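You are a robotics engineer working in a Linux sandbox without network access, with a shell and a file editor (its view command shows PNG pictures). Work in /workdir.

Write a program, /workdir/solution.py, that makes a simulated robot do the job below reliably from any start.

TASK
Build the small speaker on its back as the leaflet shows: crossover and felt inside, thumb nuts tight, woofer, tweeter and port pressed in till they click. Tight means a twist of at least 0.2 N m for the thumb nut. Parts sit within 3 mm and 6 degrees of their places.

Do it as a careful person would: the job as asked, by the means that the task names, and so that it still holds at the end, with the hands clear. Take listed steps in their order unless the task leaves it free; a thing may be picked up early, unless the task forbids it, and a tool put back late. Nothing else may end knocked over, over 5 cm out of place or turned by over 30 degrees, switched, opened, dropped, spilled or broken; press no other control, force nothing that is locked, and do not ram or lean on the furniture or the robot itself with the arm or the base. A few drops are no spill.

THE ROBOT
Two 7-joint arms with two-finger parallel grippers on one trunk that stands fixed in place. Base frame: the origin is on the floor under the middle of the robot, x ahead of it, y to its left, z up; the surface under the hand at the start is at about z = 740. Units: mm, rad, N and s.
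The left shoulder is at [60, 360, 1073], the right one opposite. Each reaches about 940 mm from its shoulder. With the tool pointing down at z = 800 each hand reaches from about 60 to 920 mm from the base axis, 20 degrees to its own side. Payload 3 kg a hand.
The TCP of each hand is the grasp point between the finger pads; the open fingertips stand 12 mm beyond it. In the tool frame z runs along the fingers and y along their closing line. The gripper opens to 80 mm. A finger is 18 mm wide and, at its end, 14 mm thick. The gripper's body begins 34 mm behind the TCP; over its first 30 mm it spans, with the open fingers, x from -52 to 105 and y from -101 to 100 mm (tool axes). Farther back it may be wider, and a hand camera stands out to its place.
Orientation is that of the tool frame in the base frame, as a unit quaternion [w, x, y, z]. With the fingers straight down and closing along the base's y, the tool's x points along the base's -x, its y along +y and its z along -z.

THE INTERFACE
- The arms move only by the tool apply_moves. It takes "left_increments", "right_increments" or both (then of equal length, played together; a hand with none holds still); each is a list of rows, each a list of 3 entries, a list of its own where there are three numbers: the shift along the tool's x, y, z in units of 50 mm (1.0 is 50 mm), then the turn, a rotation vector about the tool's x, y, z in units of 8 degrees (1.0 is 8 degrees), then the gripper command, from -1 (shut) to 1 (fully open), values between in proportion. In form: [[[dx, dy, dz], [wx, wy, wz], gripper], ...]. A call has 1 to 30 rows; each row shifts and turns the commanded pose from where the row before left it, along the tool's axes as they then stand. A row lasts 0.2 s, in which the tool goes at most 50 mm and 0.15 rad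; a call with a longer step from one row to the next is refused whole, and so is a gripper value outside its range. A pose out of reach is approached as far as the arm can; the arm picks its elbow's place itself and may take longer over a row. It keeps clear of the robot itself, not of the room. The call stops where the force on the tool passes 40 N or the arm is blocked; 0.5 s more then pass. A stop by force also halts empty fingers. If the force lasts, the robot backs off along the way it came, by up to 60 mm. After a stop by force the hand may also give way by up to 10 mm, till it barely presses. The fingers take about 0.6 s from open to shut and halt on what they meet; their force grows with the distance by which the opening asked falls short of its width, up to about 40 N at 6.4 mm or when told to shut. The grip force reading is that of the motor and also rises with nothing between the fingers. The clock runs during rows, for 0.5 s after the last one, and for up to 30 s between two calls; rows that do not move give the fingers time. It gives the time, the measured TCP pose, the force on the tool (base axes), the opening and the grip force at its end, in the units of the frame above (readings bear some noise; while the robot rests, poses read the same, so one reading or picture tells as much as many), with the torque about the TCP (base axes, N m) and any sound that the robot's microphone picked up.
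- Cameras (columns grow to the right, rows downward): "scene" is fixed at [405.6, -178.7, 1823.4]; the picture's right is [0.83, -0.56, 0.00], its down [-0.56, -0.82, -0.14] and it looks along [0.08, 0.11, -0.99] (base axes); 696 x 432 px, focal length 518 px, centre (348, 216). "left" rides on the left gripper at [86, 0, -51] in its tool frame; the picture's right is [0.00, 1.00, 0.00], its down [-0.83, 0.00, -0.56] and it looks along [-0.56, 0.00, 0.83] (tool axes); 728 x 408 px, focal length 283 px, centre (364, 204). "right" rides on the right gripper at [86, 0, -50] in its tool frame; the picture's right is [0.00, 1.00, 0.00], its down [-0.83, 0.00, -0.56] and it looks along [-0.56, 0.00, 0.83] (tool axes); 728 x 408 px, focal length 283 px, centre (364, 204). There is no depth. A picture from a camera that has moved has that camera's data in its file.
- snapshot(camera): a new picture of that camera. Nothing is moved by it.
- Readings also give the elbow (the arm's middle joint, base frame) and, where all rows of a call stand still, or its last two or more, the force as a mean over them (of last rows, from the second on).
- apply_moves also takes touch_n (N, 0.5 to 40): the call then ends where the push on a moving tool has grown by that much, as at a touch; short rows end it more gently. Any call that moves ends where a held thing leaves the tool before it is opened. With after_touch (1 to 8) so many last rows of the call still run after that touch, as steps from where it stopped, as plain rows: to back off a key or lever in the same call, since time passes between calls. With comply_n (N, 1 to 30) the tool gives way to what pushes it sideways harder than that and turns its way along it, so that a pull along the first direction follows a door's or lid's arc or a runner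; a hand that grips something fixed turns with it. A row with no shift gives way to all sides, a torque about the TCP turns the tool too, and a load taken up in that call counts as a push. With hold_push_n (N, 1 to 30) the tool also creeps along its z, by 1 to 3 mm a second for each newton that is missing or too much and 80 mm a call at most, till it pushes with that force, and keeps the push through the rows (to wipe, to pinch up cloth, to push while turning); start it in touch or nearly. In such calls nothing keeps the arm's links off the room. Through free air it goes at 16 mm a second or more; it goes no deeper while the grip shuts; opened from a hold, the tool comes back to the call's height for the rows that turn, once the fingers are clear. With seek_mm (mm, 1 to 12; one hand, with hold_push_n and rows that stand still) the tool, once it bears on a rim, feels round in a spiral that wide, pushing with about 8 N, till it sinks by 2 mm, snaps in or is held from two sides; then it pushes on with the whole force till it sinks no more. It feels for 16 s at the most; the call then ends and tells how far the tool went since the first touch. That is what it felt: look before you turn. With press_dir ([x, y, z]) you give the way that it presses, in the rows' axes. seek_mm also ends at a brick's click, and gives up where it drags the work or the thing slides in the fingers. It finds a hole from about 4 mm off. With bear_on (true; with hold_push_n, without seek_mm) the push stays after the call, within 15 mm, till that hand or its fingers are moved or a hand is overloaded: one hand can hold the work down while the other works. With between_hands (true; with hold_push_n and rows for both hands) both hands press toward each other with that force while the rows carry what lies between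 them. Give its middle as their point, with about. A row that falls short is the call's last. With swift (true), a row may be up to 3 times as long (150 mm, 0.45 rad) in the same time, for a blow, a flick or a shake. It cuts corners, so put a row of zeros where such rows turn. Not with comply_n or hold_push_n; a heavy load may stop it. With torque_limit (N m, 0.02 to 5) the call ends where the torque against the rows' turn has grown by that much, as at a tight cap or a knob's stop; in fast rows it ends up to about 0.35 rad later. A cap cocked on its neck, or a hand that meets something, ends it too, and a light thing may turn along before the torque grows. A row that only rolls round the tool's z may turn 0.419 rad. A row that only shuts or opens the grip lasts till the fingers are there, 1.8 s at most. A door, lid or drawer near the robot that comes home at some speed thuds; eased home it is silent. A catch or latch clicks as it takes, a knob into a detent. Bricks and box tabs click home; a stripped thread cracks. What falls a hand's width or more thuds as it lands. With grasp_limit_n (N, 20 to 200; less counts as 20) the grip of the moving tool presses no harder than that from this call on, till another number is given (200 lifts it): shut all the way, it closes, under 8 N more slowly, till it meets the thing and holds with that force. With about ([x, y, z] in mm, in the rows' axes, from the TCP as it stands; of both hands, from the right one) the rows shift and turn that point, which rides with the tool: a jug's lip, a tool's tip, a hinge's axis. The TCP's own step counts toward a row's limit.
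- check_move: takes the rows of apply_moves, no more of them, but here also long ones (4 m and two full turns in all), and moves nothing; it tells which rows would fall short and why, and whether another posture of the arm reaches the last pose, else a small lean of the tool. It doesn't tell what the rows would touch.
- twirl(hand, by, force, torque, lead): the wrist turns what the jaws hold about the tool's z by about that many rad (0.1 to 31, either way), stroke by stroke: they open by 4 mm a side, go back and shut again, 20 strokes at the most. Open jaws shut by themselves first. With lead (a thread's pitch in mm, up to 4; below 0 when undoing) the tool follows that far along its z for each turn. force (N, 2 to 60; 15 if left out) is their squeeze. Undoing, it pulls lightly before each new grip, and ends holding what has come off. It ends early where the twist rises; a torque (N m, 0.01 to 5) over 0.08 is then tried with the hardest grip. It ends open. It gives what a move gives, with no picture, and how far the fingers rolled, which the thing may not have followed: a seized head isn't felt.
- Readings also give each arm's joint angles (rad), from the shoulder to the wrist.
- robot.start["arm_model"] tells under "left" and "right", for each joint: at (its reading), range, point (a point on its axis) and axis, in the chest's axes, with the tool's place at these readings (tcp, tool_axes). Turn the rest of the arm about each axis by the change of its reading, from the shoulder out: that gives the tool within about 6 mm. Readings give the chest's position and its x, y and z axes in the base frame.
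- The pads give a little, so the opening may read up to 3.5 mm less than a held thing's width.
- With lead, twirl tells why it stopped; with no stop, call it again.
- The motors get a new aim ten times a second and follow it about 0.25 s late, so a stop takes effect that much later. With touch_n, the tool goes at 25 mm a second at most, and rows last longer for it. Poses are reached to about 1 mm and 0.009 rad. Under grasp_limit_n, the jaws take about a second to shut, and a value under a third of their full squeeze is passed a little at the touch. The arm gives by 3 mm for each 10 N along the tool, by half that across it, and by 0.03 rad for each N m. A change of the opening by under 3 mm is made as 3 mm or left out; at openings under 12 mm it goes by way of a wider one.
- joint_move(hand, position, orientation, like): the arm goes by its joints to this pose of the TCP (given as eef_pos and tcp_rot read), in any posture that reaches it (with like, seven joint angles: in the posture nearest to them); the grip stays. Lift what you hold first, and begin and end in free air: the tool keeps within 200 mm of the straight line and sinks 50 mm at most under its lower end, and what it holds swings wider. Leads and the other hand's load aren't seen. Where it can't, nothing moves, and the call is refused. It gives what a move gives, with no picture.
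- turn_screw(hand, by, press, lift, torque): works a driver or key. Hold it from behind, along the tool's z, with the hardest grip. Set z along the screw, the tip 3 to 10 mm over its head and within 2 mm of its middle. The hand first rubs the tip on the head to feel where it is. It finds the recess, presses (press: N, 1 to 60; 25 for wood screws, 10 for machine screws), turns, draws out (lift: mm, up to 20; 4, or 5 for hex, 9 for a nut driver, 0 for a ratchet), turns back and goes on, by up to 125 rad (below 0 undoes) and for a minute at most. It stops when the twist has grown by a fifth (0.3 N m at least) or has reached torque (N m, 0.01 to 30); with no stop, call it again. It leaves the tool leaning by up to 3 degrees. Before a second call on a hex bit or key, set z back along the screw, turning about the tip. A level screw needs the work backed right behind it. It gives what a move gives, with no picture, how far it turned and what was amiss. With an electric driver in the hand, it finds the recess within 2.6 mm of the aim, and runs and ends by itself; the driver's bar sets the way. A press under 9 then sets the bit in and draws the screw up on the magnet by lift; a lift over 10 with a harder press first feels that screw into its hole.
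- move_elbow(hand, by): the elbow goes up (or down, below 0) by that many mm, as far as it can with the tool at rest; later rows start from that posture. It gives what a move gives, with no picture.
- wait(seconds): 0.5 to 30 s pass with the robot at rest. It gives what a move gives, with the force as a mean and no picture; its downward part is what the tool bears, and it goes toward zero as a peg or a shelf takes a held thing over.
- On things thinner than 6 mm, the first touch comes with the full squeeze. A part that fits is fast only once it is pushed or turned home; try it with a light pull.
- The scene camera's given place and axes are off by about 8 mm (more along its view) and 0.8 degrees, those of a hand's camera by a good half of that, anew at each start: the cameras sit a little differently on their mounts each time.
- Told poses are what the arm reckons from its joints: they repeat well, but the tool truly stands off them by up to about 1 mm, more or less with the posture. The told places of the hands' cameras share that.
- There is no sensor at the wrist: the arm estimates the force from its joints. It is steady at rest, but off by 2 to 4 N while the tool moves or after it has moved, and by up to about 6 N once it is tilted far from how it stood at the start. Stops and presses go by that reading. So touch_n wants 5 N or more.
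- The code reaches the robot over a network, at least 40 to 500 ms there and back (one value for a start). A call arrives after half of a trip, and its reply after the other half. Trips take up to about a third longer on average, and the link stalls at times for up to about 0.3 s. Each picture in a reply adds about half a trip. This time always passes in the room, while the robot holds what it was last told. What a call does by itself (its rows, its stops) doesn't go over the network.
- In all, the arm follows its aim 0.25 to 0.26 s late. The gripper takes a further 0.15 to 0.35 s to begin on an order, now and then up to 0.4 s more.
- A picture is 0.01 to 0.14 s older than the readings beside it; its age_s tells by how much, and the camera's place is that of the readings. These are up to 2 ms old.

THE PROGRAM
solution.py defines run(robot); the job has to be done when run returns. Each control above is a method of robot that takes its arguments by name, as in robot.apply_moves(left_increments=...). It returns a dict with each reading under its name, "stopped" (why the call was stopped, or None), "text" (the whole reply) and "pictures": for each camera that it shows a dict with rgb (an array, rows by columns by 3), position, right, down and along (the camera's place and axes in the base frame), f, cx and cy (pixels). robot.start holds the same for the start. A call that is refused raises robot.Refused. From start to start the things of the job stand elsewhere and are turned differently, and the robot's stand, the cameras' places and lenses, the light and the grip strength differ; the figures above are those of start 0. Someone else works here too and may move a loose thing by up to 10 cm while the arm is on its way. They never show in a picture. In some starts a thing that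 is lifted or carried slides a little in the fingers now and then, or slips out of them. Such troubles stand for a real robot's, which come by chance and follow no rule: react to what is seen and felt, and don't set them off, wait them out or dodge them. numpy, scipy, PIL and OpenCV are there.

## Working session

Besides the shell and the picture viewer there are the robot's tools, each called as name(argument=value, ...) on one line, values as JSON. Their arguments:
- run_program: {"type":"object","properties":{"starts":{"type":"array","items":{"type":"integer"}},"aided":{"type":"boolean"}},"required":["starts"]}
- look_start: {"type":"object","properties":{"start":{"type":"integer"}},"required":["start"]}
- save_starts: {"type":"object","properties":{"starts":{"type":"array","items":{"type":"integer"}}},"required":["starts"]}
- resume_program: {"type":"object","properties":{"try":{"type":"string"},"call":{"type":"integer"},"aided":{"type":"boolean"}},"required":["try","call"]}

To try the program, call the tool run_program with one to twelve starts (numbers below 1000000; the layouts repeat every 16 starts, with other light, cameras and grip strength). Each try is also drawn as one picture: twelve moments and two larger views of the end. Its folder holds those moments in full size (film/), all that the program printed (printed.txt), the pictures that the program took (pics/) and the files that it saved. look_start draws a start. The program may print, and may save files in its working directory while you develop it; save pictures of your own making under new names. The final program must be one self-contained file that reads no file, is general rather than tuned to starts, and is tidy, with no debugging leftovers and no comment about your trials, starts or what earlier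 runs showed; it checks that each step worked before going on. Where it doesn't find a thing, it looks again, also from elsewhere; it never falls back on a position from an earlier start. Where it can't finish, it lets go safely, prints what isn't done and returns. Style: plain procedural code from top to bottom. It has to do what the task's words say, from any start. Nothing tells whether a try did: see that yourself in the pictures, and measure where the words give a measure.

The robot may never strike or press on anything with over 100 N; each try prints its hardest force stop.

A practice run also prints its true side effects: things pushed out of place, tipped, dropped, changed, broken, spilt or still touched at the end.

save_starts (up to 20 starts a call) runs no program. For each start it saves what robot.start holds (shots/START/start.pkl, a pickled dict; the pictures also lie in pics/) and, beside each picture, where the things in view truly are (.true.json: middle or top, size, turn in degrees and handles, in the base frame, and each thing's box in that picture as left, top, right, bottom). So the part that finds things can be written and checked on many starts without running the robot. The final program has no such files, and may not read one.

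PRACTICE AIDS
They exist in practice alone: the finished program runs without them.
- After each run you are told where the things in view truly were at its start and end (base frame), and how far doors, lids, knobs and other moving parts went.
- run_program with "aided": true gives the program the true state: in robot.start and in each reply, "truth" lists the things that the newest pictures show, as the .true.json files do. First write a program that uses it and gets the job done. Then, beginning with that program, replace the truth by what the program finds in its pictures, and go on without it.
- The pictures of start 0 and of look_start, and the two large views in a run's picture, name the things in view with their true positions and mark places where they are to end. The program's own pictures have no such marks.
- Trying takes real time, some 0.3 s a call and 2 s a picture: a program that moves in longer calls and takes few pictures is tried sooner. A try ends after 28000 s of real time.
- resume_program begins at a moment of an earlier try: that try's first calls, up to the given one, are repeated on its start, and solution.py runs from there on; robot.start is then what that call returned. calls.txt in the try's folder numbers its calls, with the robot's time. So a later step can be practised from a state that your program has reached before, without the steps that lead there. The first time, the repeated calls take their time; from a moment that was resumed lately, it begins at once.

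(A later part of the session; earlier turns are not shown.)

```bash
cd /workdir && cat a_base.py
```

```text
"""Builds the small speaker: crossover, felt, baffle, four thumb nuts, port, woofer and tweeter.

A pose is [x, y, z, yaw, lean along x, lean along y], in mm and degrees. For a hand it gives the TCP, with the
fingers straight down at no lean. For a thing it gives the middle of its foot, standing upright at no lean.
"""
from itertools import permutations

import cv2
import numpy as np
from scipy.optimize import least_squares
from scipy.spatial.transform import Rotation as Rot
import pickle  #dev
np.set_printoptions(precision=1, suppress=True, linewidth=200)  #dev

TABLE = 740.0
DOWN = np.diag([-1.0, 1.0, -1.0])
SHOULDER = {'left': np.array([60.0, 360, 1073]), 'right': np.array([60.0, -360, 1073])}
PARK = {'left': [430, 380, 1050], 'right': [570, -370, 1030]}
CAM_AT = {'left': np.array([86.1, 0.1, -49.8]), 'right': np.array([86.1, -0.2, -50.8])}
CAM_AXES = Rot.from_euler('zy', [90, -34.12], degrees=True).as_matrix()

STATE = {}    # the robot, its last reply and the part in hand
AT = {}       # each hand's commanded pose
GAP = {}      # each hand's commanded opening
MOUNT = {}    # how each hand camera sits on its mount
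TONE = {}     # each hand camera's black level and colour of the table
THINGS = []   # the speaker and all that is loose: name, pose x, and whether that pose is in doubt
FITTED = []   # names of the parts that are in the speaker
TURNED = {}   # how far the nut on each stud has been turned


# ---------------------------------------------------------------- shapes
# A shape is (x, y, half length in x, half length in y, corner radius); a solid adds its foot and top.

def disc(radius, x=0, y=0):
    return x, y, 0, 0, radius


BOX = (0, 0, 62, 98, 0)
STUDS = [(47, 83), (-47, -83), (-47, 83), (47, -83)]
SOLIDS = {
    'nut': [disc(12.3) + (4, 14), disc(7) + (0, 4)],
    'port': [disc(15.5) + (28, 36), disc(10) + (0, 28)],
    'tweeter': [disc(21) + (16, 24), disc(14) + (0, 16)],
    'woofer': [disc(29) + (30, 38), disc(19.5) + (0, 30)],
    'crossover': [(0, 0, 35, 22, 0, 0, 1.6), disc(12) + (1.6, 28), (0, 17, 12, 3, 0, 1.6, 7), (0, -17, 12, 3, 0, 1.6, 7)],
    'felt': [(0, 0, 25, 30, 3, 0, 26)],
    'baffle': [BOX + (0, 9)],
    'cabinet': [BOX + (0, 12), (0, 104, 25, 6, 0, 20, 55)] + [(x, 0, 4, 98, 0, 0, 78) for x in (58, -58)]
    + [(0, y, 62, 4, 0, 0, 78) for y in (94, -94)] + [(*s, 6, 6, 0, 0, 78) for s in STUDS] + [disc(4, *s) + (78, 100) for s in STUDS],
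    'speaker': [BOX + (0, 87), (0, 104, 25, 6, 0, 20, 55)] + [disc(12.3, *s) + (87, 101) for s in STUDS],
    'rest': [(0, -21, 50, 61, 0, 0, 22)],
    'rack': [(0, 0, 95, 125, 0, 0, 22), (0, 33, 60, 62, 18, 22, 75), (0, 33, 0, 62, 22, 75, 119)],
    'leaflet': [(0, 123 + z * 0.113, 210, 123 - z * 0.464, 0, z - 3, z) for z in range(3, 265, 3)],
}

# Edges that show in a picture: shape, height, and the side of the shape on which they show.
ALL, NEAR, FAR = 0, 1, -1
HOLES = {'woofer': disc(24.4, 0, -44), 'port': disc(11.6, 0, 12.2), 'tweeter': disc(16.5, 0, 58)}
EDGES = {
    'crossover': [((0, 0, 35, 22, 0), 1.6, FAR), ((0, 0, 35, 22, 0), 0.5, NEAR), (disc(12.3), 27.4, ALL),
                  (disc(2.2, 27), 1, ALL), (disc(2.2, -27), 1, ALL)],
    'felt': [((0, 0, 27.2, 32.2, 0), 24.6, FAR), ((0, 0, 27.2, 32.2, 0), 1.2, NEAR)],
    'baffle': [(BOX, 9, FAR), (BOX, 0, NEAR)] + [(hole, z, side) for hole in HOLES.values() for z, side in ((9, NEAR), (0, FAR))],
    'cabinet': [(BOX, 77.6, ALL), (BOX, 2.4, NEAR), ((0, 0, 54, 90, 0), 77.6, ALL),
                (disc(4.5, 27, 46), 16, NEAR), (disc(4.5, -27, 46), 16, NEAR)],
}
WIRED_EDGES = EDGES['cabinet'][:3] + [((0, 46, 35, 22, 0), 17, ALL), (disc(12.3, 0, 46), 43.4, ALL)]
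SUNK_FELT_EDGES = [((0, 0, 27.2, 32.2, 0), 25, ALL)]

# Radius and height of the rims of the round parts, from foot to top, and their tilt when they lie on their side.
PROFILES = {'nut': [(2.7, 0), (6.6, 0), (7, 4), (12.2, 4), (12.2, 14), (2.8, 14)],
            'port': [(9.4, 0), (10.6, 28), (15.3, 28), (15.3, 35.6), (12.5, 36)],
            'tweeter': [(14.4, 0), (15.6, 16), (20.9, 16), (20.6, 23.5), (8, 21.2)],
            'woofer': [(18.8, 0), (23.6, 30), (28.8, 30), (28, 38), (24, 38), (19.5, 36.3), (7.6, 31.3)],
            'stud': [(2.9, 0), (2.9, 10.8), (2.1, 11.8)]}
LYING = {'nut': 90, 'port': 79, 'tweeter': 68, 'woofer': 72}

# Colours that tell a thing: tint, height, shape, band of distances from the shape's edge, weight.
LOOKS = {
    'nut': [('yellow', 14, disc(12), -7, 0, 0.7), ('yellow', 2, disc(10), -5, 0, 0.3), ('yellow', 10, disc(12), 5, 13, -1)],
    'port': [('red', 36, disc(15), -5, 0, 0.7), ('red', 10, disc(8), -9, 0, 0.3), ('red', 30, disc(15), 6, 16, -1)],
    'tweeter': [('grey', 22, disc(20), -8, 0, 1), ('grey', 20, disc(21), 6, 16, -1)],
    'woofer': [('yellow', 38, disc(28), -4, 0, 0.5), ('yellow', 33, disc(18), -10, 0, 0.6),
               ('yellow', 38, disc(22), -2, 1, -0.1), ('yellow', 34, disc(29), 6, 16, -1)],
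    'upturned woofer': [('yellow', 8, disc(29), -5, 0, 1), ('yellow', 8, disc(29), 6, 16, -1), ('yellow', 38, disc(17), -99, 0, -0.5)],
    'crossover': [('green', 1, (0, 0, 35, 22, 0), -8, 0, 1.5), ('green', 1, (0, 0, 35, 22, 0), 3, 11, -1)],
    'felt': [('white', z, (0, 0, 28, 33, 0), *band) for z in (0, 26) for band in ((-12, 0, 0.7), (3, 13, -0.7))],
    'baffle': [('grey', 9, BOX, -14, 0, 1), ('grey', 9, BOX, 4, 16, -0.6),
               ('grey', 4, disc(18, 0, -44), -99, 0, -0.2), ('grey', 9, disc(25, 0, -44), 1, 9, 0.1),
               ('grey', 4, disc(11, 0, 58), -99, 0, -0.1), ('grey', 9, disc(17, 0, 58), 1, 9, 0.1)],
    'cabinet': [('brown', z, BOX, *band) for z in (2, 78) for band in ((-12, 0, 0.8), (3, 15, -0.7))]
    + [('white', 16, disc(5, x, y), -9, 0, y / 400) for x in (27, -27) for y in (46, -46)],
    'rack': [('brown', 10, (0, 0, 95, 125, 0), -12, 0, 1.6), ('brown', 10, (0, 0, 95, 125, 0), 6, 20, -1.6)],
    'leaflet': [('white', 8, (0, 5, 206, 3, 0), -9, 0, 0.6), ('white', 0, (0, -12, 206, 8, 0), -9, 0, -0.6)]
    + [('white', z, (s * x, z * 0.577, 6, 6, 0), -9, 0, w) for z in (10, 60, 110) for s in (1, -1) for x, w in ((203, 0.1), (217, -0.1))],
}

# The turn after which a thing looks the same again; round things are not listed.
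PERIOD = {'crossover': 180, 'felt': 180, 'baffle': 360, 'cabinet': 360}

# Grips: height of the TCP over the foot for fitting, height of the gripped waist, opening, width held.
GRIPS = {'crossover': (30, 22, 45, 23.4), 'felt': (28, 15, 76, 55.0), 'baffle': (6, 6, 78, 60.6), 'nut': (14.5, 10, 45, 23.3),
         'port': (42, 32, 50, 29.1), 'woofer': (44, 34, 78, 56.4), 'tweeter': (30, 20, 62, 40.5)}

# Where each part's foot ends, in the cabinet's frame.
SEATS = {'crossover': (0, 46, 16), 'felt': (0, -44, 12), 'baffle': (0, 0, 78),
         'port': (0, 12.2, 59), 'woofer': (0, -44, 57), 'tweeter': (0, 58, 71)}

THREAD = 2115   # how far a nut surely turns before it seats


# ---------------------------------------------------------------- geometry

def turn(vector):
    return Rot.from_rotvec(np.radians(vector)).as_matrix()


def wrap(angle, period=360):
    return (angle + period / 2) % period - period / 2


def ramp(value, zero, one):
    return np.clip((value - zero) / (one - zero), 0, 1)


def unit(vectors):
    return vectors / (np.linalg.norm(vectors, axis=-1, keepdims=True) + 1e-9)


def pose(position, yaw=0.0):
    return np.r_[position, yaw, 0, 0].astype(float)


def at_height(q, z):
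    return np.r_[q[:2], z, q[3:]]


def tilt(q):
    return np.hypot(q[..., 4], q[..., 5])


def attitude(q):
    return turn(q[..., [5, 4, 3]] * [1, -1, 0]) @ turn(q[..., 3:4] * [0, 0, 1])


def axes(q):
    return attitude(q) @ DOWN


def as_pose(position, rotation, near):
    """The pose with this attitude whose yaw lies within half a turn of near."""
    up = rotation[..., 2]
    lean = -unit(up[..., :2]) * np.degrees(np.arctan2(np.hypot(up[..., :1], up[..., 1:2]), up[..., 2:]))
    upright = turn(lean[..., [1, 0, 0]] * [-1, 1, 0]) @ rotation
    yaw = near + wrap(np.degrees(np.arctan2(upright[..., 1, 0], upright[..., 0, 0])) - near)
    return np.concatenate([position, yaw[..., None], lean], -1)


def place(x, points):
    return np.asarray(points, float) @ attitude(x).T + x[:3]


def carried(q, before, after):
    """The pose q, taken along by something that moves from before to after."""
    spin = attitude(after) @ attitude(before).T
    position = after[..., :3] + (spin @ (q[..., :3, None] - before[:3, None]))[..., 0]
    return as_pose(position, spin @ attitude(q), q[..., 3] + after[..., 3] - before[3])


def apart(a, b):
    return np.linalg.norm(a[..., :2] - b[..., :2], axis=-1)


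def grid(x0, x1, y0, y1, z, step):
    return np.stack(np.meshgrid(np.arange(x0, x1, step), np.arange(y0, y1, step), [z], indexing='ij'), -1)[:, :, 0]


def contour(shape, z, step=3.0):
    """Points on the sides of a rectangle or a circle, and their outward normals."""
    x, y, hx, hy, r = shape
    if hx:
        points, normals = [], []
        for n, out, along in (((1, 0), hx, hy), ((-1, 0), hx, hy), ((0, 1), hy, hx), ((0, -1), hy, hx)):
            t = np.linspace(1.5 - along, along - 1.5, int(np.clip(2 * along / step, 2, 24)))
            points.append(np.multiply(n, out + r) + np.outer(t, (-n[1], n[0])))
            normals.append([n] * len(t))
        points, normals = np.vstack(points), np.vstack(normals)
    else:
        a = np.linspace(0, 2 * np.pi, int(np.clip(9 * r / step, 12, 48)), endpoint=False)
        normals = np.c_[np.cos(a), np.sin(a)]
        points = normals * r
    return np.c_[points + [x, y], np.full(len(points), z)], np.c_[normals, np.zeros(len(points))]


def rim(shape, z):
    """The corners of a polygon round a shape."""
    x, y, hx, hy, r = shape
    a = np.radians(np.arange(7.5, 360, 15))
    return np.c_[x + np.sign(np.cos(a)) * hx + r * np.cos(a), y + np.sign(np.sin(a)) * hy + r * np.sin(a), np.full(24, z)]


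def corners(name, x):
    return place(x, np.vstack([rim(s[:5], z) for s in SOLIDS[name] for z in s[5:]]))


def footprint(name, x):
    """The outline of each of a thing's solids seen from above, at the height of its top."""
    for s in SOLIDS[name]:
        points = place(x, np.vstack([rim(s[:5], z) for z in s[5:]]))
        hull = cv2.convexHull(points[:, :2].astype(np.float32))[:, 0]
        yield np.c_[hull, np.full(len(hull), points[:, 2].max())]


def outside(shape, points):
    """Level distance of points from a shape's edge, negative within it."""
    x, y, hx, hy, r = shape
    a, b = abs(points[..., 0] - x) - hx, abs(points[..., 1] - y) - hy
    return np.hypot(np.maximum(a, 0), np.maximum(b, 0)) + np.minimum(np.maximum(a, b), 0) - r


def cheapest(cost, low, high, count):
    """The row of numbers within bounds that costs least, by a random search that closes in."""
    dice = np.random.default_rng(0)
    choices = dice.uniform(low, high, (count, len(low)))
    for spread in 0.1, 0.07, 0.05, 0.03, 0.02, 0.01, 0.01:
        leaders = choices[np.argsort(cost(choices))[:20]]
        followers = np.repeat(leaders, 15, 0) + dice.normal(0, spread, (300, len(low))) * np.subtract(high, low)
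        choices = np.vstack([leaders, np.clip(followers, low, high)])
    return leaders[0]


# ---------------------------------------------------------------- moving

def other(hand):
    return 'left' if hand == 'right' else 'right'


def reading(hand, what):
    return STATE['reply'][f'{hand}_{what}']


def measured(hand):
    tool = Rot.from_quat(np.roll(reading(hand, 'tcp_rot'), -1)).as_matrix()
    return as_pose(np.array(reading(hand, 'eef_pos')), tool @ DOWN, AT[hand][3] if hand in AT else 0)


def play(hand, rows, **options):
    """Runs rows of (shift, turn) in mm and degrees; returns why they stopped, or None."""
    rows = [[[float(v) / 50 for v in shift], [float(v) / 8 for v in spin], GAP[hand] / 40 - 1] for shift, spin in rows]
    for i in range(0, len(rows), 30):
        STATE['reply'] = STATE['robot'].apply_moves(**{hand + '_increments': rows[i:i + 30]}, **options)
        trace(hand, len(rows), options)  #dev
        sounds = ' '.join(line for line in STATE['reply']['text'].split('\n') if line.startswith('heard'))
        STATE['clicked'] |= 'snap' in sounds or 'click' in sounds
        if STATE['reply']['stopped']:
            break
    return STATE['reply']['stopped']


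def arrive(hand, q, stopped):
    """Notes where the hand is after a move to q; returns why it didn't get there, or None."""
    off = np.linalg.norm(measured(hand)[:3] - q[:3]) > 4
    AT[hand] = measured(hand) if stopped or off else np.array(q, float)
    return stopped or ('out of reach' if off and 'out of reach' in STATE['reply']['text'] else None)


def go(hand, *path, step=40.0, back_off=True, **options):
    """Moves straight through the given poses; returns why it stopped, or None. An arm that is blocked backs off."""
    poses = [AT[hand]]
    for q in path:
        d = q - poses[-1]
        n = max(1, int(np.ceil(max(np.linalg.norm(d[:3]) / step, (abs(d[3]) + tilt(d)) / 8))))
        poses += list(np.linspace(poses[-1], q, n + 1)[1:])
    rows = [(axes(a).T @ (b - a)[:3], np.degrees(Rot.from_matrix(axes(a).T @ axes(b)).as_rotvec())) for a, b in zip(poses, poses[1:])]
    stopped = arrive(hand, poses[-1], play(hand, rows, **options))
    if back_off and 'blocked' in (stopped or ''):
        reached = np.linalg.norm(poses - AT[hand], axis=1).argmin()
        go(hand, poses[max(reached - 4, 0)], back_off=False)
    return stopped


def need(condition, trouble):
    if not condition:
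        raise RuntimeError(trouble)


def move(hand, *path, **options):
    """A move that has to get through."""
    stopped = go(hand, *path, **options)
    need(not stopped, f'a move of the {hand} hand ended early: {stopped}')


def wrist(q):
    return q[..., :3] - 207 * axes(q)[..., 2]


def bearing(hand, point):
    return np.degrees(np.arctan2(point[..., 1] - SHOULDER[hand][1], point[..., 0] - SHOULDER[hand][0]))


def travel(hand, *path):
    """Moves through free air, then brings the elbow back over the arm: it wanders aside, toward the wall."""
    stopped = go(hand, *path)
    q, joints = path[-1], np.array(reading(hand, 'joint angles'))
    need(not stopped or stopped == 'out of reach' and min(q[2], AT[hand][2]) > 990, f'the {hand} hand did not get through: {stopped}')
    ahead = np.radians(bearing(hand, wrist(q))) * (1 if hand == 'right' else -1)
    if stopped or abs(joints[0] - ahead) > 0.2:
        joints[[0, 2]] = ahead, 0
        try:
            STATE['reply'] = STATE['robot'].joint_move(hand=hand, position=q[:3].tolist(), like=joints.tolist(),
                                                       orientation=np.roll(Rot.from_matrix(axes(q)).as_quat(), 1).tolist())
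            trace(hand, 0, 'joint')  #dev
            need(not arrive(hand, q, STATE['reply']['stopped']), f'the {hand} elbow met something')
        except STATE['robot'].Refused as reason:
            need(not stopped, f'the {hand} hand did not get through: {reason}')


def roll(hand, yaw, rate, **options):
    n = max(1, int(np.ceil(abs(yaw - AT[hand][3]) / rate)))
    rows = [((0, 0, 0), (0, 0, (AT[hand][3] - yaw) / n))] * n
    return arrive(hand, np.r_[AT[hand][:3], yaw, AT[hand][4:]], play(hand, rows, **options))


def stay(hand, rows=1, **options):
    return play(hand, [((0, 0, 0), (0, 0, 0))] * rows, **options)


def grip(hand, gap):
    GAP[hand] = gap
    arrive(hand, AT[hand], stay(hand))
    return reading(hand, 'grip_width')


def lower(hand, z, slack=3, touch=9):
    """Goes down gently to z or to a touch; returns whether it came within slack of z.
    The force reading drifts, so a touch higher up counts only when it comes twice at one height."""
    last = np.inf
    while True:
        stopped = go(hand, at_height(AT[hand], z), step=5, touch_n=touch)
        reached = measured(hand)[2]
        if reached < z + slack or reached > last - 3 or stopped and 'as was asked' not in stopped:
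            return reached < z + slack
        last = AT[hand][2] = reached
        move(hand, at_height(AT[hand], reached + 4))


def descend(hand, z, slack=3):
    """A gentle way down that has to get through. Later moves count from where the hand has truly settled."""
    need(lower(hand, z, slack), f"the {hand} hand did not get down: {STATE['reply']['stopped']}")
    AT[hand][:3] = measured(hand)[:3]


def rise(hand):
    """Goes straight up to where the hand and its load pass over everything but the leaflets."""
    z = 900 + 1.5 * tilt(AT[hand])
    if AT[hand][2] < z:
        move(hand, at_height(AT[hand], z), step=20)


def park(hand):
    rise(hand)
    if np.linalg.norm(AT[hand] - pose(PARK[hand])) > 20:
        travel(hand, at_height(AT[hand], max(AT[hand][2], 1000)), pose(PARK[hand]))
```

```bash
cd /workdir && cat b_see.py
```

```text
# ---------------------------------------------------------------- cameras

def project(view, points):
    q = (points - view['p']) @ view['R']
    return q[..., :2] / np.maximum(q[..., 2:], 1.0) * view['f'] + view['c']


def sample(image, uv):
    flat = np.asarray(uv, np.float32).reshape(-1, 2)
    rows = np.zeros((-(-len(flat) // 1024) * 1024, 2), np.float32)
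    rows[:len(flat)] = flat
    out = cv2.remap(image, rows.reshape(-1, 1024, 2), None, cv2.INTER_LINEAR, borderMode=cv2.BORDER_REPLICATE)
    return out.reshape((-1,) + image.shape[2:])[:len(flat)].reshape(uv.shape[:-1] + image.shape[2:])


def smoothed(pictures):
    """The mean of some pictures, and for each pixel the faintest step that is more than grain or shading."""
    image = cv2.GaussianBlur(np.mean([p['rgb'] for p in pictures], 0, np.float32), (0, 0), 0.8)
    grain = np.percentile(np.linalg.norm(np.diff(image[::4], axis=1), axis=2), 30)
    light = cv2.blur(image.mean(2), (5, 5))
    return dict(image=image, faint=3.75 * grain + 0.03 * (light - light.min()) + 0.1)


def edge_normals(view, points, tangents):
    uv = project(view, points)
    along = unit(project(view, points + 0.1 * tangents) - uv)
    return uv, along, along[..., ::-1] * [-1, 1]


def nearest_edges(view, points, tangents, span):
    """The strongest edge within span pixels across each model point: its place, normal and weight."""
    uv, along, across = edge_normals(view, points, tangents)
    s = np.arange(-span - 1, span + 1.01, 0.25)
    line = uv[:, None] + across[:, None] * s[:, None]
    profile = sum(sample(view['image'], line + k * along[:, None]) for k in range(-2, 3)) / 5
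    slope = np.linalg.norm(profile[:, 6:] - profile[:, :-6], axis=2)
    i = slope[:, 1:-1].argmax(1) + 1
    a, b, c = (slope[np.arange(len(uv)), i + k] for k in (-1, 0, 1))
    offset = s[i + 3] + np.clip((a - c) / np.minimum(a - 2 * b + c, -1e-6), -1, 1) / 8
    strength = b / sample(view['faint'], uv)
    return uv + across * offset[:, None], across, ((b >= a) & (b >= c) & (strength > 1)) * np.minimum(strength / 3.5, 1)


def mounted(hand, mount, picture):
    """A hand camera in its tool's frame."""
    skew = turn(mount[3:])
    return dict(p=skew @ (CAM_AT[hand] + mount[:3]), R=skew @ CAM_AXES, f=picture['f'],
                c=np.array([picture['cx'], picture['cy']]) - 0.5)


def calibrate(hand, pictures):
    """Finds how the camera sits on its mount from the edges of the wide open fingertips."""
    mean = smoothed(pictures)
    sides = [((8.13, 2, 10.4), (8.13, 8.5, 10.4), 6), ((8.13, 9.45, 10.4), (8.13, 9.56, -5.35), 9),
             ((8.13, 7.95, -5.35), (-8.13, 7.9, -5.35), 8), ((-8.13, 8, -5.35), (-8.13, 2, -5.35), 6)]
    points = np.vstack([a + np.outer(np.linspace(0.15, 0.85, n), np.subtract(b, a)) for a, b, n in sides]) + [0.6, 40, -0.5]
    tangents = np.vstack([[np.subtract(b, a) / 10] * n for a, b, n in sides])
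    points, tangents = np.vstack([points, points * [1, -1, 1]]), np.vstack([tangents, tangents * [-1, 1, -1]])
    view = mounted(hand, np.zeros(6), pictures[0])
    light = np.log(cv2.GaussianBlur(mean['image'].mean(2), (0, 0), 1) + 10)
    slope = np.dstack([cv2.Sobel(light, -1, 1, 0), cv2.Sobel(light, -1, 0, 1)])
    steps = np.arange(-15, 15.1, 0.75)
    shifts = np.stack(np.meshgrid(steps, steps, steps), -1).reshape(-1, 1, 3)
    contrast = (sample(slope, project(view, points - shifts)) * edge_normals(view, points, tangents)[2]).sum(2)
    mount = np.r_[shifts[np.clip(contrast, -1, 1).mean(1).argmin(), 0], 0, 0, 0]
    for span in (3, 2, 1.5):
        uv, across, weight = nearest_edges(dict(mounted(hand, mount, pictures[0]), **mean), points, tangents, span)
        mount = least_squares(
            lambda m: np.r_[((project(mounted(hand, m, pictures[0]), points) - uv) * across).sum(1) * weight, m[3:] * 1.5],
            mount, loss='cauchy', f_scale=0.5).x
    MOUNT[hand] = mount


def hide(view, points):
    """Marks the part of the picture that these points enclose as not to be used."""
    points = points[(points - view['p']) @ view['R'][:, 2] > 5]
    if len(points):
        cv2.fillConvexPoly(view['open'], cv2.convexHull(project(view, points).round().astype(np.int32)), 0)


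def masked(views, things):
    """Copies of the views with these things marked as not to be used."""
    views = [dict(view, open=view['open'].copy()) for view in views]
    for view in views:
        for thing in things:
            hide(view, corners(thing['name'], thing['x']))
    return views


def as_view(hand, picture, gap):
    """A picture with its camera's true place, the tool's pose, and the fingers masked out."""
    told = Rot.from_matrix(np.array([picture['right'], picture['down'], picture['along']]).T).as_matrix()
    tool = told @ CAM_AXES.T
    tcp = np.array(picture['position']) - tool @ CAM_AT[hand]
    view = dict(mounted(hand, MOUNT[hand], picture), tcp=tcp, tool=tool, **smoothed([picture]))
    view['open'] = np.pad(np.ones(np.subtract(view['image'].shape[:2], 8), np.float32), 4)
    for side in (1, -1):
        for section in (((-1, 12), (16, 12), (16, -7), (-1, -7)), ((6, -5), (18, -5), (30, -28), (17, -28))):
            hide(view, np.array([[x, side * (gap / 2 + y), z] for x in (-12, 12) for y, z in section]))
    view.update(p=tcp + tool @ view['p'], R=tool @ view['R'])
    return view


def log_colours(image, black):
    return np.log(np.maximum(image - black, 0) + 8).astype(np.float32)


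def learn_tone(hand, views):
    black = 0.85 * np.percentile([v['image'][::2, ::2] for v in views], 0.2, axis=(0, 1, 2))
    top = grid(350, 800, -430, 150, TABLE, 10)
    seen = np.vstack([sample(v['image'], project(v, top))[sample(v['open'], project(v, top)) > 0.99] for v in views])
    seen = log_colours(seen, black)
    TONE[hand] = black, np.median(seen - seen[:, 1:2], 0) + np.median(seen[:, 1])


def add_tints(hand, view):
    """Adds a map for each tint, judged against the colour of the table."""
    colour = log_colours(view['image'], TONE[hand][0]) - TONE[hand][1]
    r, b, light = colour[..., 0] - colour[..., 1], colour[..., 2] - colour[..., 1], colour.mean(2)
    view.update(yellow=ramp(-b - np.maximum(r, 0), 0.2, 0.35) * ramp(r, -0.3, -0.15),
                red=ramp(r, 0.45, 0.65),
                green=ramp(-r - b, 0.15, 0.4) * ramp(-r, 0.3, 0.5),
                grey=ramp(b - r, 0.25, 0.4) * ramp(light, 0.15, -0.1) * ramp(r, -0.6, -0.45),
                white=ramp(b - r, 0.13, 0.23) * ramp(light, -0.4, -0.1) * ramp(b - r, 0.55, 0.45),
                brown=ramp(r + 0.55 * b, 0.05, 0.13) * ramp(r, 0.65, 0.45))
    return view


def snap(hand):
    reply = STATE['robot'].snapshot(camera=hand)
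    keep(hand, reply)  #dev
    return reply['pictures'][hand]


def look(hand):
    return add_tints(hand, as_view(hand, snap(hand), reading(hand, 'grip_width')))


# ---------------------------------------------------------------- finding things

def evidence(views, tint, points):
    """How much of a tint the views show at these points."""
    total = sum(sample(np.dstack([v[tint] * v['open'], v['open']]), project(v, points)) for v in views)
    return total[..., 0] / (total[..., 1] + 0.05)


def search(name, views, area, foot, yaws, step=2.0):
    """The pose in the area (x0, x1, y0, y1) at which the colours match the thing best, and a score near 1 for a match."""
    size = max(np.hypot(abs(s[0]) + s[2], abs(s[1]) + s[3]) + s[4] + far for _, _, s, _, far, _ in LOOKS[name])
    n = int(size / step) + 1
    border = n * step
    field = grid(area[0] - border, area[1] + border, area[2] - border, area[3] + border, foot, step)
    patch = grid(-border, border + 0.1, -border, border + 0.1, 0, step)
    maps = {(tint, z): evidence(views, tint, field + [0, 0, z]) for tint, z in {layer[:2] for layer in LOOKS[name]}}
    best = (None, -np.inf)
    for yaw in yaws:
        local, kernels = patch @ turn([0, 0, yaw]), dict.fromkeys(maps, 0)
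        for tint, z, shape, near, far, weight in LOOKS[name]:
            d = outside(shape, local)
            band = ramp(d, near - step / 2, near + step / 2) * ramp(d, far + step / 2, far - step / 2)
            kernels[tint, z] = kernels[tint, z] + weight * band / band.sum()
        score = sum(cv2.matchTemplate(maps[k], kernels[k].astype(np.float32), cv2.TM_CCORR) for k in maps)
        if score.max() > best[1]:
            i, j = np.unravel_index(score.argmax(), score.shape)
            best = pose(field[i + n, j + n], yaw), score.max()
    return best


def around(x, within):
    return x[0] - within, x[0] + within + 0.1, x[1] - within, x[1] + within + 0.1


def round_outline(name, x, view):
    """Points on the rims and flanks of a round part that face a view, in the part's frame, and their tangents."""
    profile = np.array(PROFILES[name])
    eye = (view['p'] - x[:3]) @ attitude(x)
    points, normals = map(np.vstack, zip(*[contour(disc(r), z) for r, z in profile]))
    wall = np.vstack([np.linspace(a, b, int(max(b[1] - a[1], 0) / 2) + 2)[1:-1] for a, b in zip(profile, profile[1:])])
    flank = wall @ [unit(np.cross([0, 0, 1], eye)), [0, 0, 1]]
    points = np.vstack([points, flank, flank * [-1, -1, 1]])
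    tangents = np.vstack([np.cross([0, 0, 1], normals), np.tile([0, 0, 1], (2 * len(wall), 1))])
    section = np.vstack([profile, profile[::-1] * [-1, 1]]) * 5 + [0, 10]
    solid = cv2.erode(cv2.fillPoly(np.zeros((250, 250), np.float32), [np.int32(section)], 1), np.ones((5, 5)))
    sight = points[:, None] + unit(eye - points)[:, None] * np.arange(1, 60.0)[:, None]
    shows = sample(solid, np.dstack([np.hypot(sight[..., 0], sight[..., 1]), sight[..., 2]]) * 5 + [0, 10]).max(1) < 0.5
    return points[shows], tangents[shows]


def outline(name, x, view):
    """Points on a thing's edges that face a view, in the thing's frame, and their tangents."""
    if name not in EDGES:
        return round_outline(name, x, view)
    edges = EDGES[name]
    if name == 'cabinet' and 'crossover' in FITTED:
        edges = WIRED_EDGES
    elif name == 'felt' and in_cabinet(x):
        edges = SUNK_FELT_EDGES
    eye = (view['p'] - x[:3]) @ attitude(x)
    found = []
    for shape, z, side in edges:
        points, normals = contour(shape, z)
        ray = unit(eye - points)
        shows = side * (ray * normals).sum(1) >= 0
        sight = points[:, None] + ray[:, None] * np.arange(2, 110, 2.0)[:, None]
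        for s in SOLIDS[name] if name != 'baffle' else []:
            shows &= ~((outside(s[:5], sight) < -0.8) & (sight[..., 2] > s[5] + 0.8) & (sight[..., 2] < s[6] - 0.8)).any(1)
        found.append(np.c_[points, np.cross([0, 0, 1], normals)][shows])
    return np.hsplit(np.vstack(found), 2)


def fit(name, views, guess, spans=(5, 3, 2), loose=False):
    """Refines a thing's pose on its edges, with loose also its height and lean; returns it and the share of edges that match."""
    x = np.array(guess, float)
    free = np.eye(6)[[True, True, loose, name in PERIOD, loose, loose]]
    for span in spans:
        seen = []
        for view in views:
            points, tangents = outline(name, x, view)
            shows = sample(view['open'], project(view, place(x, points))) > 0.99
            if shows.sum() >= 12:
                seen.append((view, points[shows], *nearest_edges(view, place(x, points[shows]), tangents[shows] @ attitude(x).T, span)))
        if not seen:
            return x, 0.0
        weight = np.hstack([edges[-1] for edges in seen])

        def miss(y):
            return np.hstack([((project(view, place(y, points)) - uv) * across).sum(1) for view, points, uv, across, _ in seen])

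        x = x + least_squares(lambda d: np.r_[miss(x + d @ free) * weight, d * 0.1], np.zeros(len(free)), loss='cauchy', f_scale=span / 4).x @ free
    return x, np.mean((abs(miss(x)) < 1.2) & (weight > 0.3))


def find(name, view, guess, within=24, least=0.5):
    """The pose of a thing that should be about at guess, or None if its edges and colours score under least."""
    yaws = guess[3] + np.arange(-30, 31, 3) if name in PERIOD else [guess[3]]
    rough, score = search(name, [view], around(guess, within), guess[2], yaws)
    stayed, moved = fit(name, [view], guess, (8, 5, 3, 2)), fit(name, [view], np.r_[rough[:4], guess[4:]])
    x, match = stayed if stayed[1] > moved[1] - 0.1 else moved
    note('find', name, x[:4], 'from guess', (x - guess)[:4], 'score %.2f match %.2f' % (score, match), 'err', off_truth(name, x))  #dev
    return x if match > 0.33 and match + score / 2 > least and apart(x, guess) < within - 2 else None


def flat_pose(name, views, guess):
    """The pose of a flat part that may lie at any height and somewhat aslant."""
    yaws = np.arange(0, PERIOD[name], 6)
    levels = [search(name, views, around(guess, 45), foot, yaws, 3) for foot in np.arange(TABLE, TABLE + 101, 11)]
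    starts = [x + [0, 0, 0, 0, *lean] for x, _ in sorted(levels, key=lambda level: -level[1])[:3]
              for lean in ((0, 0), (13, 0), (-13, 0), (0, 13), (0, -13))]
    return max((fit(name, views, x, (10, 6, 3, 2), loose=True) for x in starts), key=lambda result: result[1])[0]


def edge_directions(view, centre):
    """For the pixels round a centre, cosine and sine of twice the angle across their edge, near 1 in size on a clear one."""
    colour = np.log(view['image'] + 15)
    u, v = cv2.Sobel(colour, -1, 1, 0) / 8, cv2.Sobel(colour, -1, 0, 1) / 8
    strongest = cv2.dilate((u * u + v * v).sum(2), np.ones((3, 3))) + 0.001
    field = np.dstack([(u * u - v * v).sum(2), 2 * (u * v).sum(2)]) * (view['open'] / strongest)[..., None]
    return sample(field, centre + np.dstack(np.meshgrid(np.arange(-140, 141), np.arange(-140, 141))))


def round_pose(name, views, guess):
    """The pose of a round part that may lie any way up, by trying its outline in many attitudes, or None."""
    middle = np.array([0, 0, SOLIDS[name][0][6] / 2])
    shifts = np.stack([grid(-40, 41, -40, 41, z, 1.5) for z in range(-21, 22, 3)]).reshape(-1, 3)
    centres = [project(view, guess[:3] + middle).round() for view in views]
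    fields = [edge_directions(view, centre) for view, centre in zip(views, centres)]
    results = []
    for tip, handicap in (0, 0), (35, 0.04), (LYING[name], 0), (135, 0.04), (180, 0):
        options = []
        for a in np.radians(range(0, 360, 12) if tip % 180 else [0]):
            x = np.r_[guess[:3], 0, tip * np.cos(a), tip * np.sin(a)]
            x[:3] += np.r_[(guess[:3] - place(x, middle))[:2], guess[2] - corners(name, x)[:, 2].min()]
            lowest = guess[2] + shifts[:, 2] - TABLE
            score = -10 * (lowest < -4) - 0.03 * (lowest > 4) - handicap
            for view, field, centre in zip(views, fields, centres):
                points, tangents = round_outline(name, x, view)
                uv, _, across = edge_normals(view, place(x, points), tangents @ attitude(x).T)
                column, row = np.round(uv - project(view, place(x, middle)) + 70).astype(int).clip(0, 140).T
                template = np.zeros((141, 141, 2), np.float32)
                np.add.at(template, (row, column), np.c_[across[:, 0] ** 2 - across[:, 1] ** 2, 2 * across[:, 0] * across[:, 1]])
                match = cv2.dilate(cv2.matchTemplate(field, template, cv2.TM_CCORR), np.ones((5, 5))) - 0.3 * len(uv)
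                score = score + sample(match, project(view, place(x, middle) + shifts) - centre + 70) / (25 * middle[2])
            options.append((score.max(), x + pose(shifts[score.argmax()])))
        score, x = max(options, key=lambda option: option[0])
        x, match = fit(name, views, x, (4, 3, 2), loose=True)
        results.append((score + match, x))
    DEBUG[:] = results  #dev
    score, x = max(results, key=lambda result: result[0])
    return x if score > 0.45 else None


def swivel(before, after, x, stud):
    """How far the speaker at x has turned clockwise about a stud between two views."""
    pivot = pose(place(x, (*stud, 87)))
    points = place(x, grid(-66, 66, -102, 102, 87, 1.5).reshape(-1, 3))
    points = points[abs(apart(points, pivot) - 70) < 40] - pivot[:3]

    def seen(view, angle):
        uv = project(view, place(pose(pivot[:3], -angle), points))
        return np.where(sample(view['open'], uv) > 0.99, np.log(sample(view['image'], uv).mean(1) + 10), np.nan)

    angles = np.arange(-4, 10, 0.5)
    changes = seen(before, 0) - np.array([seen(after, angle) for angle in angles])
    return angles[np.nanmean(abs(changes - np.nanmedian(changes, 1, keepdims=True)), 1).argmin()]
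```

```bash
cd /workdir && cat c_plan.py z_dev.py e7.py
```

```text
# ---------------------------------------------------------------- planning

def named(*names):
    return [t for t in THINGS if t['name'] in names]


def without(thing, things):
    return [t for t in things if t is not thing]


def small_parts():
    return named('crossover', 'felt', 'nut', 'port', 'woofer', 'tweeter')


def big_things():
    return named('cabinet', 'speaker', 'baffle', 'rest', 'rack', 'leaflet')


def speaker():
    """The cabinet, which goes by the name of speaker once it is closed."""
    return named('cabinet', 'speaker')[0]


def on_speaker(point, yaw=0):
    """A pose given in the cabinet's frame."""
    return pose(place(speaker()['x'], point), speaker()['x'][3] + yaw)


def gap_to(thing, points):
    """Level distance of points from a thing."""
    local = (points[..., :3] - thing['x'][:3]) @ turn([0, 0, thing['x'][3]])
    return np.min([outside(s[:5], local) for s in SOLIDS[thing['name']][:2]], 0)


def in_cabinet(x):
    return gap_to(speaker(), x) < -8 and x[2] < TABLE + 50


def distance_field(things, centre, half):
    """Signed distances from the things, in 3 mm cells over a square of the table."""
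    origin = np.r_[centre[:2] - half, TABLE]
    heights = np.full((int(half / 1.5) + 1,) * 2, -99, np.float32)
    tops = [top - origin for t in things for top in footprint(t['name'], t['x'])]
    for top in sorted(tops, key=lambda points: points[0, 2]):
        cv2.fillPoly(heights, [(top[:, 1::-1] / 3 * 16).round().astype(np.int32)], top[0, 2], shift=4)
    layers = []
    for z in range(0, 291, 3):
        solid = (heights > z).astype(np.uint8)
        level = cv2.distanceTransform(1 - solid, cv2.DIST_L2, 3) - cv2.distanceTransform(solid, cv2.DIST_L2, 3)
        level = 3 * np.clip(level, -30, 30) + 1.5 * solid
        layers.append(np.where(solid, np.maximum(level, z - heights), np.minimum(level - 1, z - heights)))
    return np.dstack(layers), origin


def hand_points(gap):
    """Points on the fingers and on the body of a hand, in the tool's frame."""
    fingers = [((0, s * (gap + thick) / 2, 9, thick / 2, 0), z) for s in (1, -1) for thick, z in ((15, 12), (17, 2), (21, -8), (26, -20))]
    palm = [((0, 0, half, 100, 0), z) for half, z in ((15, -34), (18, -44), (21, -58), (26, -80))]
    camera = [((-40, 0, 13, 17, 0), -45), ((-40, 0, 13, 17, 0), -70), ((66, 0, 37, 17, 0), -44), ((73, 0, 45, 17, 0), -64), ((73, 0, 45, 17, 0), -88)]
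    wrist = [(disc(48), z) for z in (-105, -135, -170, -205)]
    return [np.vstack([contour(shape, z, step)[0] for shape, z in part]) for part, step in ((fingers, 6), (palm + camera + wrist, 12))]


def forearm_points(hand, poses):
    """The middles of balls, 50 mm in radius, that fill the forearm's end. It bulges toward the other arm,
    but where the fingers point along the forearm the bulge may swing round, and is taken to hang down."""
    z, joint = axes(poses)[..., 2], wrist(poses)
    along = unit((joint - SHOULDER[hand]) * [1, 1, 0])
    for _ in range(3):
        out = unit(along - z * (along * z).sum(1, keepdims=True))
        arm = joint - 88 * out - SHOULDER[hand]
        length = np.linalg.norm(arm, axis=1, keepdims=True)
        pitch = np.arcsin(arm[:, 2:] / length) - np.arccos(np.minimum((length ** 2 + 47600) / (786 * length), 1)) - 0.21
        along = unit(arm * [1, 1, 0]) * np.cos(pitch) + [0, 0, 1] * np.sin(pitch)
    in_line = ramp((along * z).sum(1, keepdims=True), 0.9, 0.96)
    bulge = unit(np.cross(z, out) * (1 if hand == 'left' else -1) + 2 * in_line * unit(z * z[:, 2:] - [0, 0, 1]))
    return np.stack([SHOULDER[hand] + arm + bulge * aside - along * back for aside, back in ((0, 0), (45, 0), (85, 0), (65, 80))], 1)


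def clearance(field, hand, poses, gap):
    """How far hand and forearm stay from the things at each pose, and all but the fingers from the table."""
    distances, origin = field

    def distance(points):
        cells = np.clip((points - origin) / 3 + 0.5, 0, np.subtract(distances.shape, 1)).astype(int)
        return distances[cells[..., 0], cells[..., 1], cells[..., 2]].min(1)

    fingers, body = (poses[:, None, :3] + points @ axes(poses).transpose(0, 2, 1) for points in hand_points(gap))
    forearm = forearm_points(hand, poses)
    return np.min([distance(fingers), distance(body), distance(forearm) - 55, forearm[..., 2].min(1) - TABLE - 55,
                   2 * (body[..., 2].min(1) - TABLE - 3)], 0)


def stretch(hand, q):
    """The distance from the shoulder to the wrist, and how far the hand is rolled."""
    arm = ((q[..., :3] - SHOULDER[hand])[..., None] * axes(q)).sum(-2) - [0, 0, 207]
    rough = q[..., 3] - bearing(hand, q)
    return (np.hypot(arm[..., 2], np.hypot(arm[..., 0], arm[..., 1]) - 88),
            rough + wrap(np.degrees(np.arctan2(-arm[..., 1], -arm[..., 0])) - rough))


def strain(hand, q):
    """A cost for poses near the arm's limits, over 50 beyond them.
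    The arm also has to stay off the parked hand, and the right one off the wall."""
    length, rolled = stretch(hand, q)
    if hand == 'left':
        beyond = np.maximum(-204 - rolled, rolled - 112)
    else:
        beyond = np.max([-112 - rolled, q[..., 3] - np.minimum(115, 250 + q[..., 1] / 2), -450 - wrist(q)[..., 1]], 0)
    arm = np.linspace((wrist(q) + SHOULDER[hand]) / 2, wrist(q), 4)
    across = 165 - abs(wrist(q)[..., 1] - SHOULDER[other(hand)][1])
    beyond = np.max([beyond, across, length - 715, 210 - apart(arm, np.array(PARK[other(hand)])).min(0)], 0)
    cramped = np.maximum(300 + 5 * np.minimum(tilt(q), 40) - length, 0)
    return np.maximum(length - 698, 0) / 4 + cramped / 5 + abs(rolled) / 100 + (beyond > 0) * (50 + beyond)


def worth_of(room):
    return np.minimum(2 * room, 4 + 0.6 * np.minimum(room, 12))


def fitting_grasp(thing, things):
    """The best upright grasp by the right hand from which the part can be fitted: worth, hand, pose, clearance."""
    name, x = thing['name'], thing['x']
    height, _, gap, _ = GRIPS[name]
    yaws = x[3] + 90 + np.arange(-720, 720, 90 if name == 'crossover' else 180) if name in PERIOD else np.arange(-120, 120, 5)
    poses = np.array([pose(x[:3] + [0, 0, height], yaw) for yaw in yaws])
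    room = clearance(distance_field(without(thing, things), x, 180), 'right', poses, gap)
    worth = worth_of(room) - strain('right', poses)
    return worth.max(), 'right', poses[worth.argmax()], room[worth.argmax()]


def slanted_poses(thing, choices):
    """Grasps for choices of yaw, lean ahead, lean aside and shift off the middle, and a cost for each.
    The choices tell how the hand stands once the part is turned upright."""
    name, x = thing['name'], thing['x']
    yaw, lean, cant, shift = choices.T
    ahead = np.c_[np.cos(np.radians(yaw)), np.sin(np.radians(yaw))]
    poses = np.c_[ahead * shift[:, None], np.zeros(len(yaw)), yaw, ahead * lean[:, None] + ahead[:, ::-1] * [-1, 1] * cant[:, None]]
    poses = carried(poses, np.zeros(6), np.r_[place(x, (0, 0, GRIPS[name][1])), 0, x[4:] - righted(thing)[4:]])
    tools = axes(poses)
    poses[:, :3] -= tools[:, :, 2] * (4 + tilt(poses)[:, None] / 16)
    lowest = poses[:, 2] + (tools[:, 2] @ hand_points(GRIPS[name][2])[0].T).min(1)
    lift = np.maximum(0, corners(name, x)[:, 2].min() + 2.5 - lowest)
    poses[:, 2] = np.maximum(poses[:, 2] + lift, (TABLE + 49) * in_cabinet(x))
    askew = abs(wrap(yaw - x[3], 90)) if name == 'felt' else 0
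    return poses, np.maximum(abs(lean), tilt(poses)) / 10 + abs(cant) / 4 + abs(shift) / 12 + lift / 3 + askew / 6 + 50 * (askew > 20)


def any_grasp(thing, things):
    """The best grasp by either hand at any slant, to put a part somewhere handier: worth, hand, pose, clearance."""
    field = distance_field(without(thing, things), thing['x'], 330)
    gap, shift = GRIPS[thing['name']][2], 22 * (thing['name'] == 'felt')
    back, forth = (52, 24) if tilt(thing['x']) > 20 else (60, 28)
    best = []
    for hand in SHOULDER:
        def cost(choices):
            poses, costs = slanted_poses(thing, choices)
            costs = costs + strain(hand, poses) + 500
            likely = np.argsort(costs)[:max(60, (costs < 550).sum())][:2000]
            costs[likely] -= worth_of(clearance(field, hand, poses[likely], gap)) + 500
            return costs

        choice = cheapest(cost, [-245, -back, -12, -shift], [120, forth, 12, shift], 4000)[None]
        poses = slanted_poses(thing, choice)[0]
        best.append((-cost(choice)[0], hand, poses[0], clearance(field, hand, poses, gap)[0]))
    return max(best, key=lambda grasp: grasp[0])


def righted(thing):
    """A part's pose on the table when it has been turned upright as far as one grasp can."""
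    x = thing['x']
    x = np.r_[x[:4], x[4:] * max(0, 1 - (76 if tilt(x) > 140 else 68) / max(tilt(x), 1))]
    return at_height(x, x[2] + TABLE - corners(thing['name'], x)[:, 2].min())


def free_spot(thing, hand, grasp, things):
    """The hand's pose that sets a part down in the clear, within the right hand's reach."""
    spots = grid(400, 720, -400, 170, TABLE, 15).reshape(-1, 3)
    space = np.min([gap_to(t, spots) - 40 * (t['name'] in ('cabinet', 'speaker', 'rack', 'leaflet')) for t in things], 0)
    fitting = np.c_[spots + [0, 0, 20], np.zeros((len(spots), 3))]
    base = np.minimum(space, 75) - apart(spots, thing['x']) / 25 - np.maximum(abs(stretch('right', fitting)[0] - 525) - 145, 0)
    field = distance_field(things, np.array([560, -110]), 450)
    grasp = carried(grasp, thing['x'], righted(thing))
    best = []
    for angle in range(-90, 91, 15):
        poses = carried(grasp, pose([*thing['x'][:2], TABLE]), np.c_[spots, np.tile([angle, 0, 0], (len(spots), 1))])
        worth = base - 5 * strain(hand, poses) - abs(angle) / 30
        likely = np.argsort(-worth)[:100]
        worth = worth[likely] + 4 * np.minimum(clearance(field, hand, poses[likely], GRIPS[thing['name']][2]), 14)
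        best.append((worth.max(), poses[likely[worth.argmax()]]))
    return max(best, key=lambda spot: spot[0])[1]


def way_round(hand, start, end):
    """The poses through which to carry a part so that it passes over the speaker as little as can be."""
    x = speaker()['x']
    level = ((end[:3] - x[:3]) @ attitude(x))[1]
    stops = [place(x, (side, along, 0)) for side in (105, -105) for along in (140, level, -140)]
    stops = [q for q in (np.r_[stop[:2], end[2:]] for stop in stops) if strain(hand, q) < 50]

    def cost(way):
        legs = zip([start, *way], [*way, end])
        return sum(15 + apart(a, b) * (1 + 12 * np.mean(gap_to(speaker(), np.linspace(a, b, 40)) < 20)) for a, b in legs)

    return [*min((way for n in range(4) for way in permutations(stops, n)), key=cost), end]


def sweep(cabinet, goal):
    return [dict(name='cabinet', x=x) for x in np.linspace(cabinet['x'], goal, 5)]


def cabinet_goal():
    """Where the cabinet should stand, so that its studs are in reach and no part is stuck behind it,
    and the parts that are in the way of that."""
    cabinet = speaker()
    fixed = without(cabinet, big_things())
    stuck = [t for t in small_parts() if fitting_grasp(t, big_things())[0] < 4 and any_grasp(t, big_things())[3] < 5]
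    options = []
    for back, aside in [(0, 0)] + [(back, aside) for back in range(25, 176, 25) for aside in (0, -30, 30)]:
        goal = cabinet['x'] + pose([-back, aside, 0])
        way = sweep(cabinet, goal)
        studs = np.array([pose(place(goal, (*s, 100))) for s in STUDS])
        bumps = back and any(gap_to(t, place(w['x'], contour(BOX, 0)[0])).min() < 8 for t in fixed for w in way)
        in_way = [t for t in small_parts() if back and min(gap_to(w, t['x']) for w in way) < min(65, gap_to(cabinet, t['x']) - 5)]
        cost = back / 40 + abs(aside) / 40 + 2 * len(in_way) + 3 * (back > 0) + max(0, stretch('right', studs)[0].max() - 690)
        options.append((cost + 500 * bumps + 30 * sum(any(t is s for s in stuck) for t in in_way), goal, in_way))
    best = (np.inf,)
    for cost, goal, in_way in sorted(options, key=lambda option: option[0])[:10]:
        if cost < best[0]:
            cost += sum(25 for t in stuck if any_grasp(t, fixed + [dict(name='cabinet', x=goal)])[3] < 5)
            best = min(best, (cost, goal, in_way), key=lambda option: option[0])
    return best[1:]




DEBUG = []
DEV = dict(true=[], keep=[], elbow=0, tries=5)
TNAME={'speaker cabinet':'cabinet','crossover board':'crossover','felt block':'felt','baffle board':'baffle','woofer':'woofer','tweeter':'tweeter','port tube':'port','thumb nut':'nut','leaflet':'leaflet'}
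def note(*a): print('%6.1f' % STATE['reply']['clock'], *a, file=open('log.txt', 'a'))
def extra(): return [l for l in STATE['reply']['text'].split('\n') if not l.startswith(('left_', 'right_', 'chest', 'clock', 'truth', 'right joints', 'left joints'))]
def trace(hand, n, options):
    r = STATE['reply']
    print('%6.1f' % r['clock'], hand, n, options, measured(hand), 'F', r[hand + '_force'], 'T', r[hand + '_wrist_torque'], 'w', r[hand + '_grip_width'], r[hand + '_finger_force'], 'elb', r[hand + '_elbow'], r[hand + '_joint angles'], r['stopped'], extra(), file=open('trace.txt', 'a'))
    DEV['elbow'] = min(DEV['elbow'], r['right_elbow'][1])
    if r['right_elbow'][1] < -400: note('   ELBOW', r['right_elbow'], measured('right'))
    watch(r)
    if any(w in l for l in extra() for w in ('heard', 'leant', 'left the', 'out of reach', 'blocked')): note('   EXTRA', hand, extra())
def keep(hand, reply):
    watch(reply)
    for t in reply.get('truth') or []:
        if t['name'] in TNAME:
            n = TNAME[t['name']]; x = pose([*t['centre'][:2], t['foot_top_z'][0]], t['yaw'])
            if n == 'cabinet': x[:3] = place(x, np.array([0, -6., 0]))
            DEV['true'] = [o for o in DEV['true'] if not (o[0] == n and (n != 'nut' or apart(o[1], x) < 20))] + [(n, x, t['tilt'], np.array(t['centre'], float))]
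    DEV['keep'].append(dict(hand=hand, clock=STATE['reply']['clock'], at=AT[hand].copy(), gap=reading(hand, 'grip_width'), truth=reply.get('truth'), fitted=list(FITTED), things=[dict(t) for t in THINGS]))
    note('   pic', len(DEV['keep']) - 1, hand, AT[hand])
    dump()
def off_truth(name, x):
    c = [o for o in DEV['true'] if o[0] == name]
    if not c: return ''
    o = min(c, key=lambda o: np.linalg.norm(o[1][:3] - x[:3])); h = max(s[6] for s in SOLIDS[name]) / 2; d = (x - o[1])[:4]; d[3] = wrap(d[3], PERIOD.get(name, 1e-3))
    if name != 'cabinet': d[:3] = place(x, (0, 0, h)) - o[3]
    return f'{d} tilt {o[2]}'
def report(): return ''
def dump():
    pickle.dump(dict(keep=DEV['keep'], mount=MOUNT, tone=TONE), open('keep.pkl', 'wb'))
def dev_steps(steps): return steps

def nut_truth():
    T = STATE['reply'].get('truth') or []; p = measured('right')
    n = [t for t in T if t['name'] == 'thumb nut' and apart(np.array(t['centre']), p) < 20]; b = [t for t in T if t['name'] == 'baffle board']
    if not n or not b: return ''
    return 'nut %s foot %s | baffle %s yaw %s | rel %s' % (np.array(n[0]['centre'][:2]) - p[:2], n[0]['foot_top_z'][0], b[0]['centre'][:2], b[0]['yaw'], wrap(n[0]['yaw'] - b[0]['yaw']))

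def watch(r):
    last = DEV.setdefault('last', {}); held = STATE.get('held')
    seen = []
    for t in r.get('truth') or []:
        c = np.array(t['centre'], float); n = t['name']
        same = [k for k in last if k[0] == n and k not in seen]
        k = min(same, key=lambda k: np.linalg.norm(last[k][0] - c)) if same else None
        if k is not None and np.linalg.norm(last[k][0] - c) > 12 and len(same) + sum(s[0] == n for s in seen) < {'thumb nut': 4, 'leaflet': 2, 'control knob': 9, 'short glass valve': 9, 'transformer module': 9, 'metal valve': 9, 'tall glass valve': 9}.get(n, 1): k = None
        if k is None: k = (n, sum(kk[0] == n for kk in last)); last[k] = (c, t['yaw'], t.get('tilt', 0))
        seen.append(k)
        near = [h for h in SHOULDER if np.linalg.norm(measured(h)[:3] - c) < 50]
        if held and TNAME.get(n) == held['thing']['name'] and near:
            q = measured(held['hand']); rel = np.r_[(c - q[:3]) @ axes(q), wrap(t['yaw'] - q[3]), t.get('tilt', 0)]
            if 'rel' in held and (np.linalg.norm(rel[:3] - held['rel'][:3]) > 1.9 or abs(wrap(rel[3] - held['rel'][3])) > 2 or abs(rel[4] - held['rel'][4]) > 2):
                note('   SLID', n, rel - held['rel'], 'tilt', rel[4], 'at', q); held['rel'] = rel
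            held.setdefault('rel', rel)
        elif (np.linalg.norm(last[k][0] - c) > 6 or abs(t.get('tilt', 0) - last[k][2]) > 5) and not near:
            note('   MOVED', n, last[k][0], '->', c, 'yaw', last[k][1], t['yaw'], 'tilt', t.get('tilt'), 'hands', measured('left')[:3], measured('right')[:3])
        last[k] = (c, t['yaw'], t.get('tilt', 0))


_hover, SAB = hover, {}
def hover(hand, q):
    _hover(hand, q)
    if holding() and hand == 'right' and gap_to(speaker(), q) < 0 and STATE['held']['thing']['name'] not in SAB:
        name = STATE['held']['thing']['name']; SAB[name] = 1
        dice = np.random.default_rng(int(abs(q[0] * 100)))
        d = dice.uniform(-1, 1, 2) * dice.choice([2, 12, 25])
        move(hand, AT[hand] + pose([*d, -dice.uniform(0, 15)]))
        note('SABOTAGE', name, d, AT[hand])
        grip(hand, GRIPS[name][2])
        raise RuntimeError('sabotage ' + name)
def screw_down(stud): pass
_attempt = attempt
def attempt(title, *a):
    ok = _attempt(title, *a)
    if not ok: print('FAILED', title)
    return ok or title not in ('crossover', 'felt', 'baffle')
def dev_steps(steps): return steps[:3] + steps[-3:] + steps[3:4]
DEV['tries'] = 4
```

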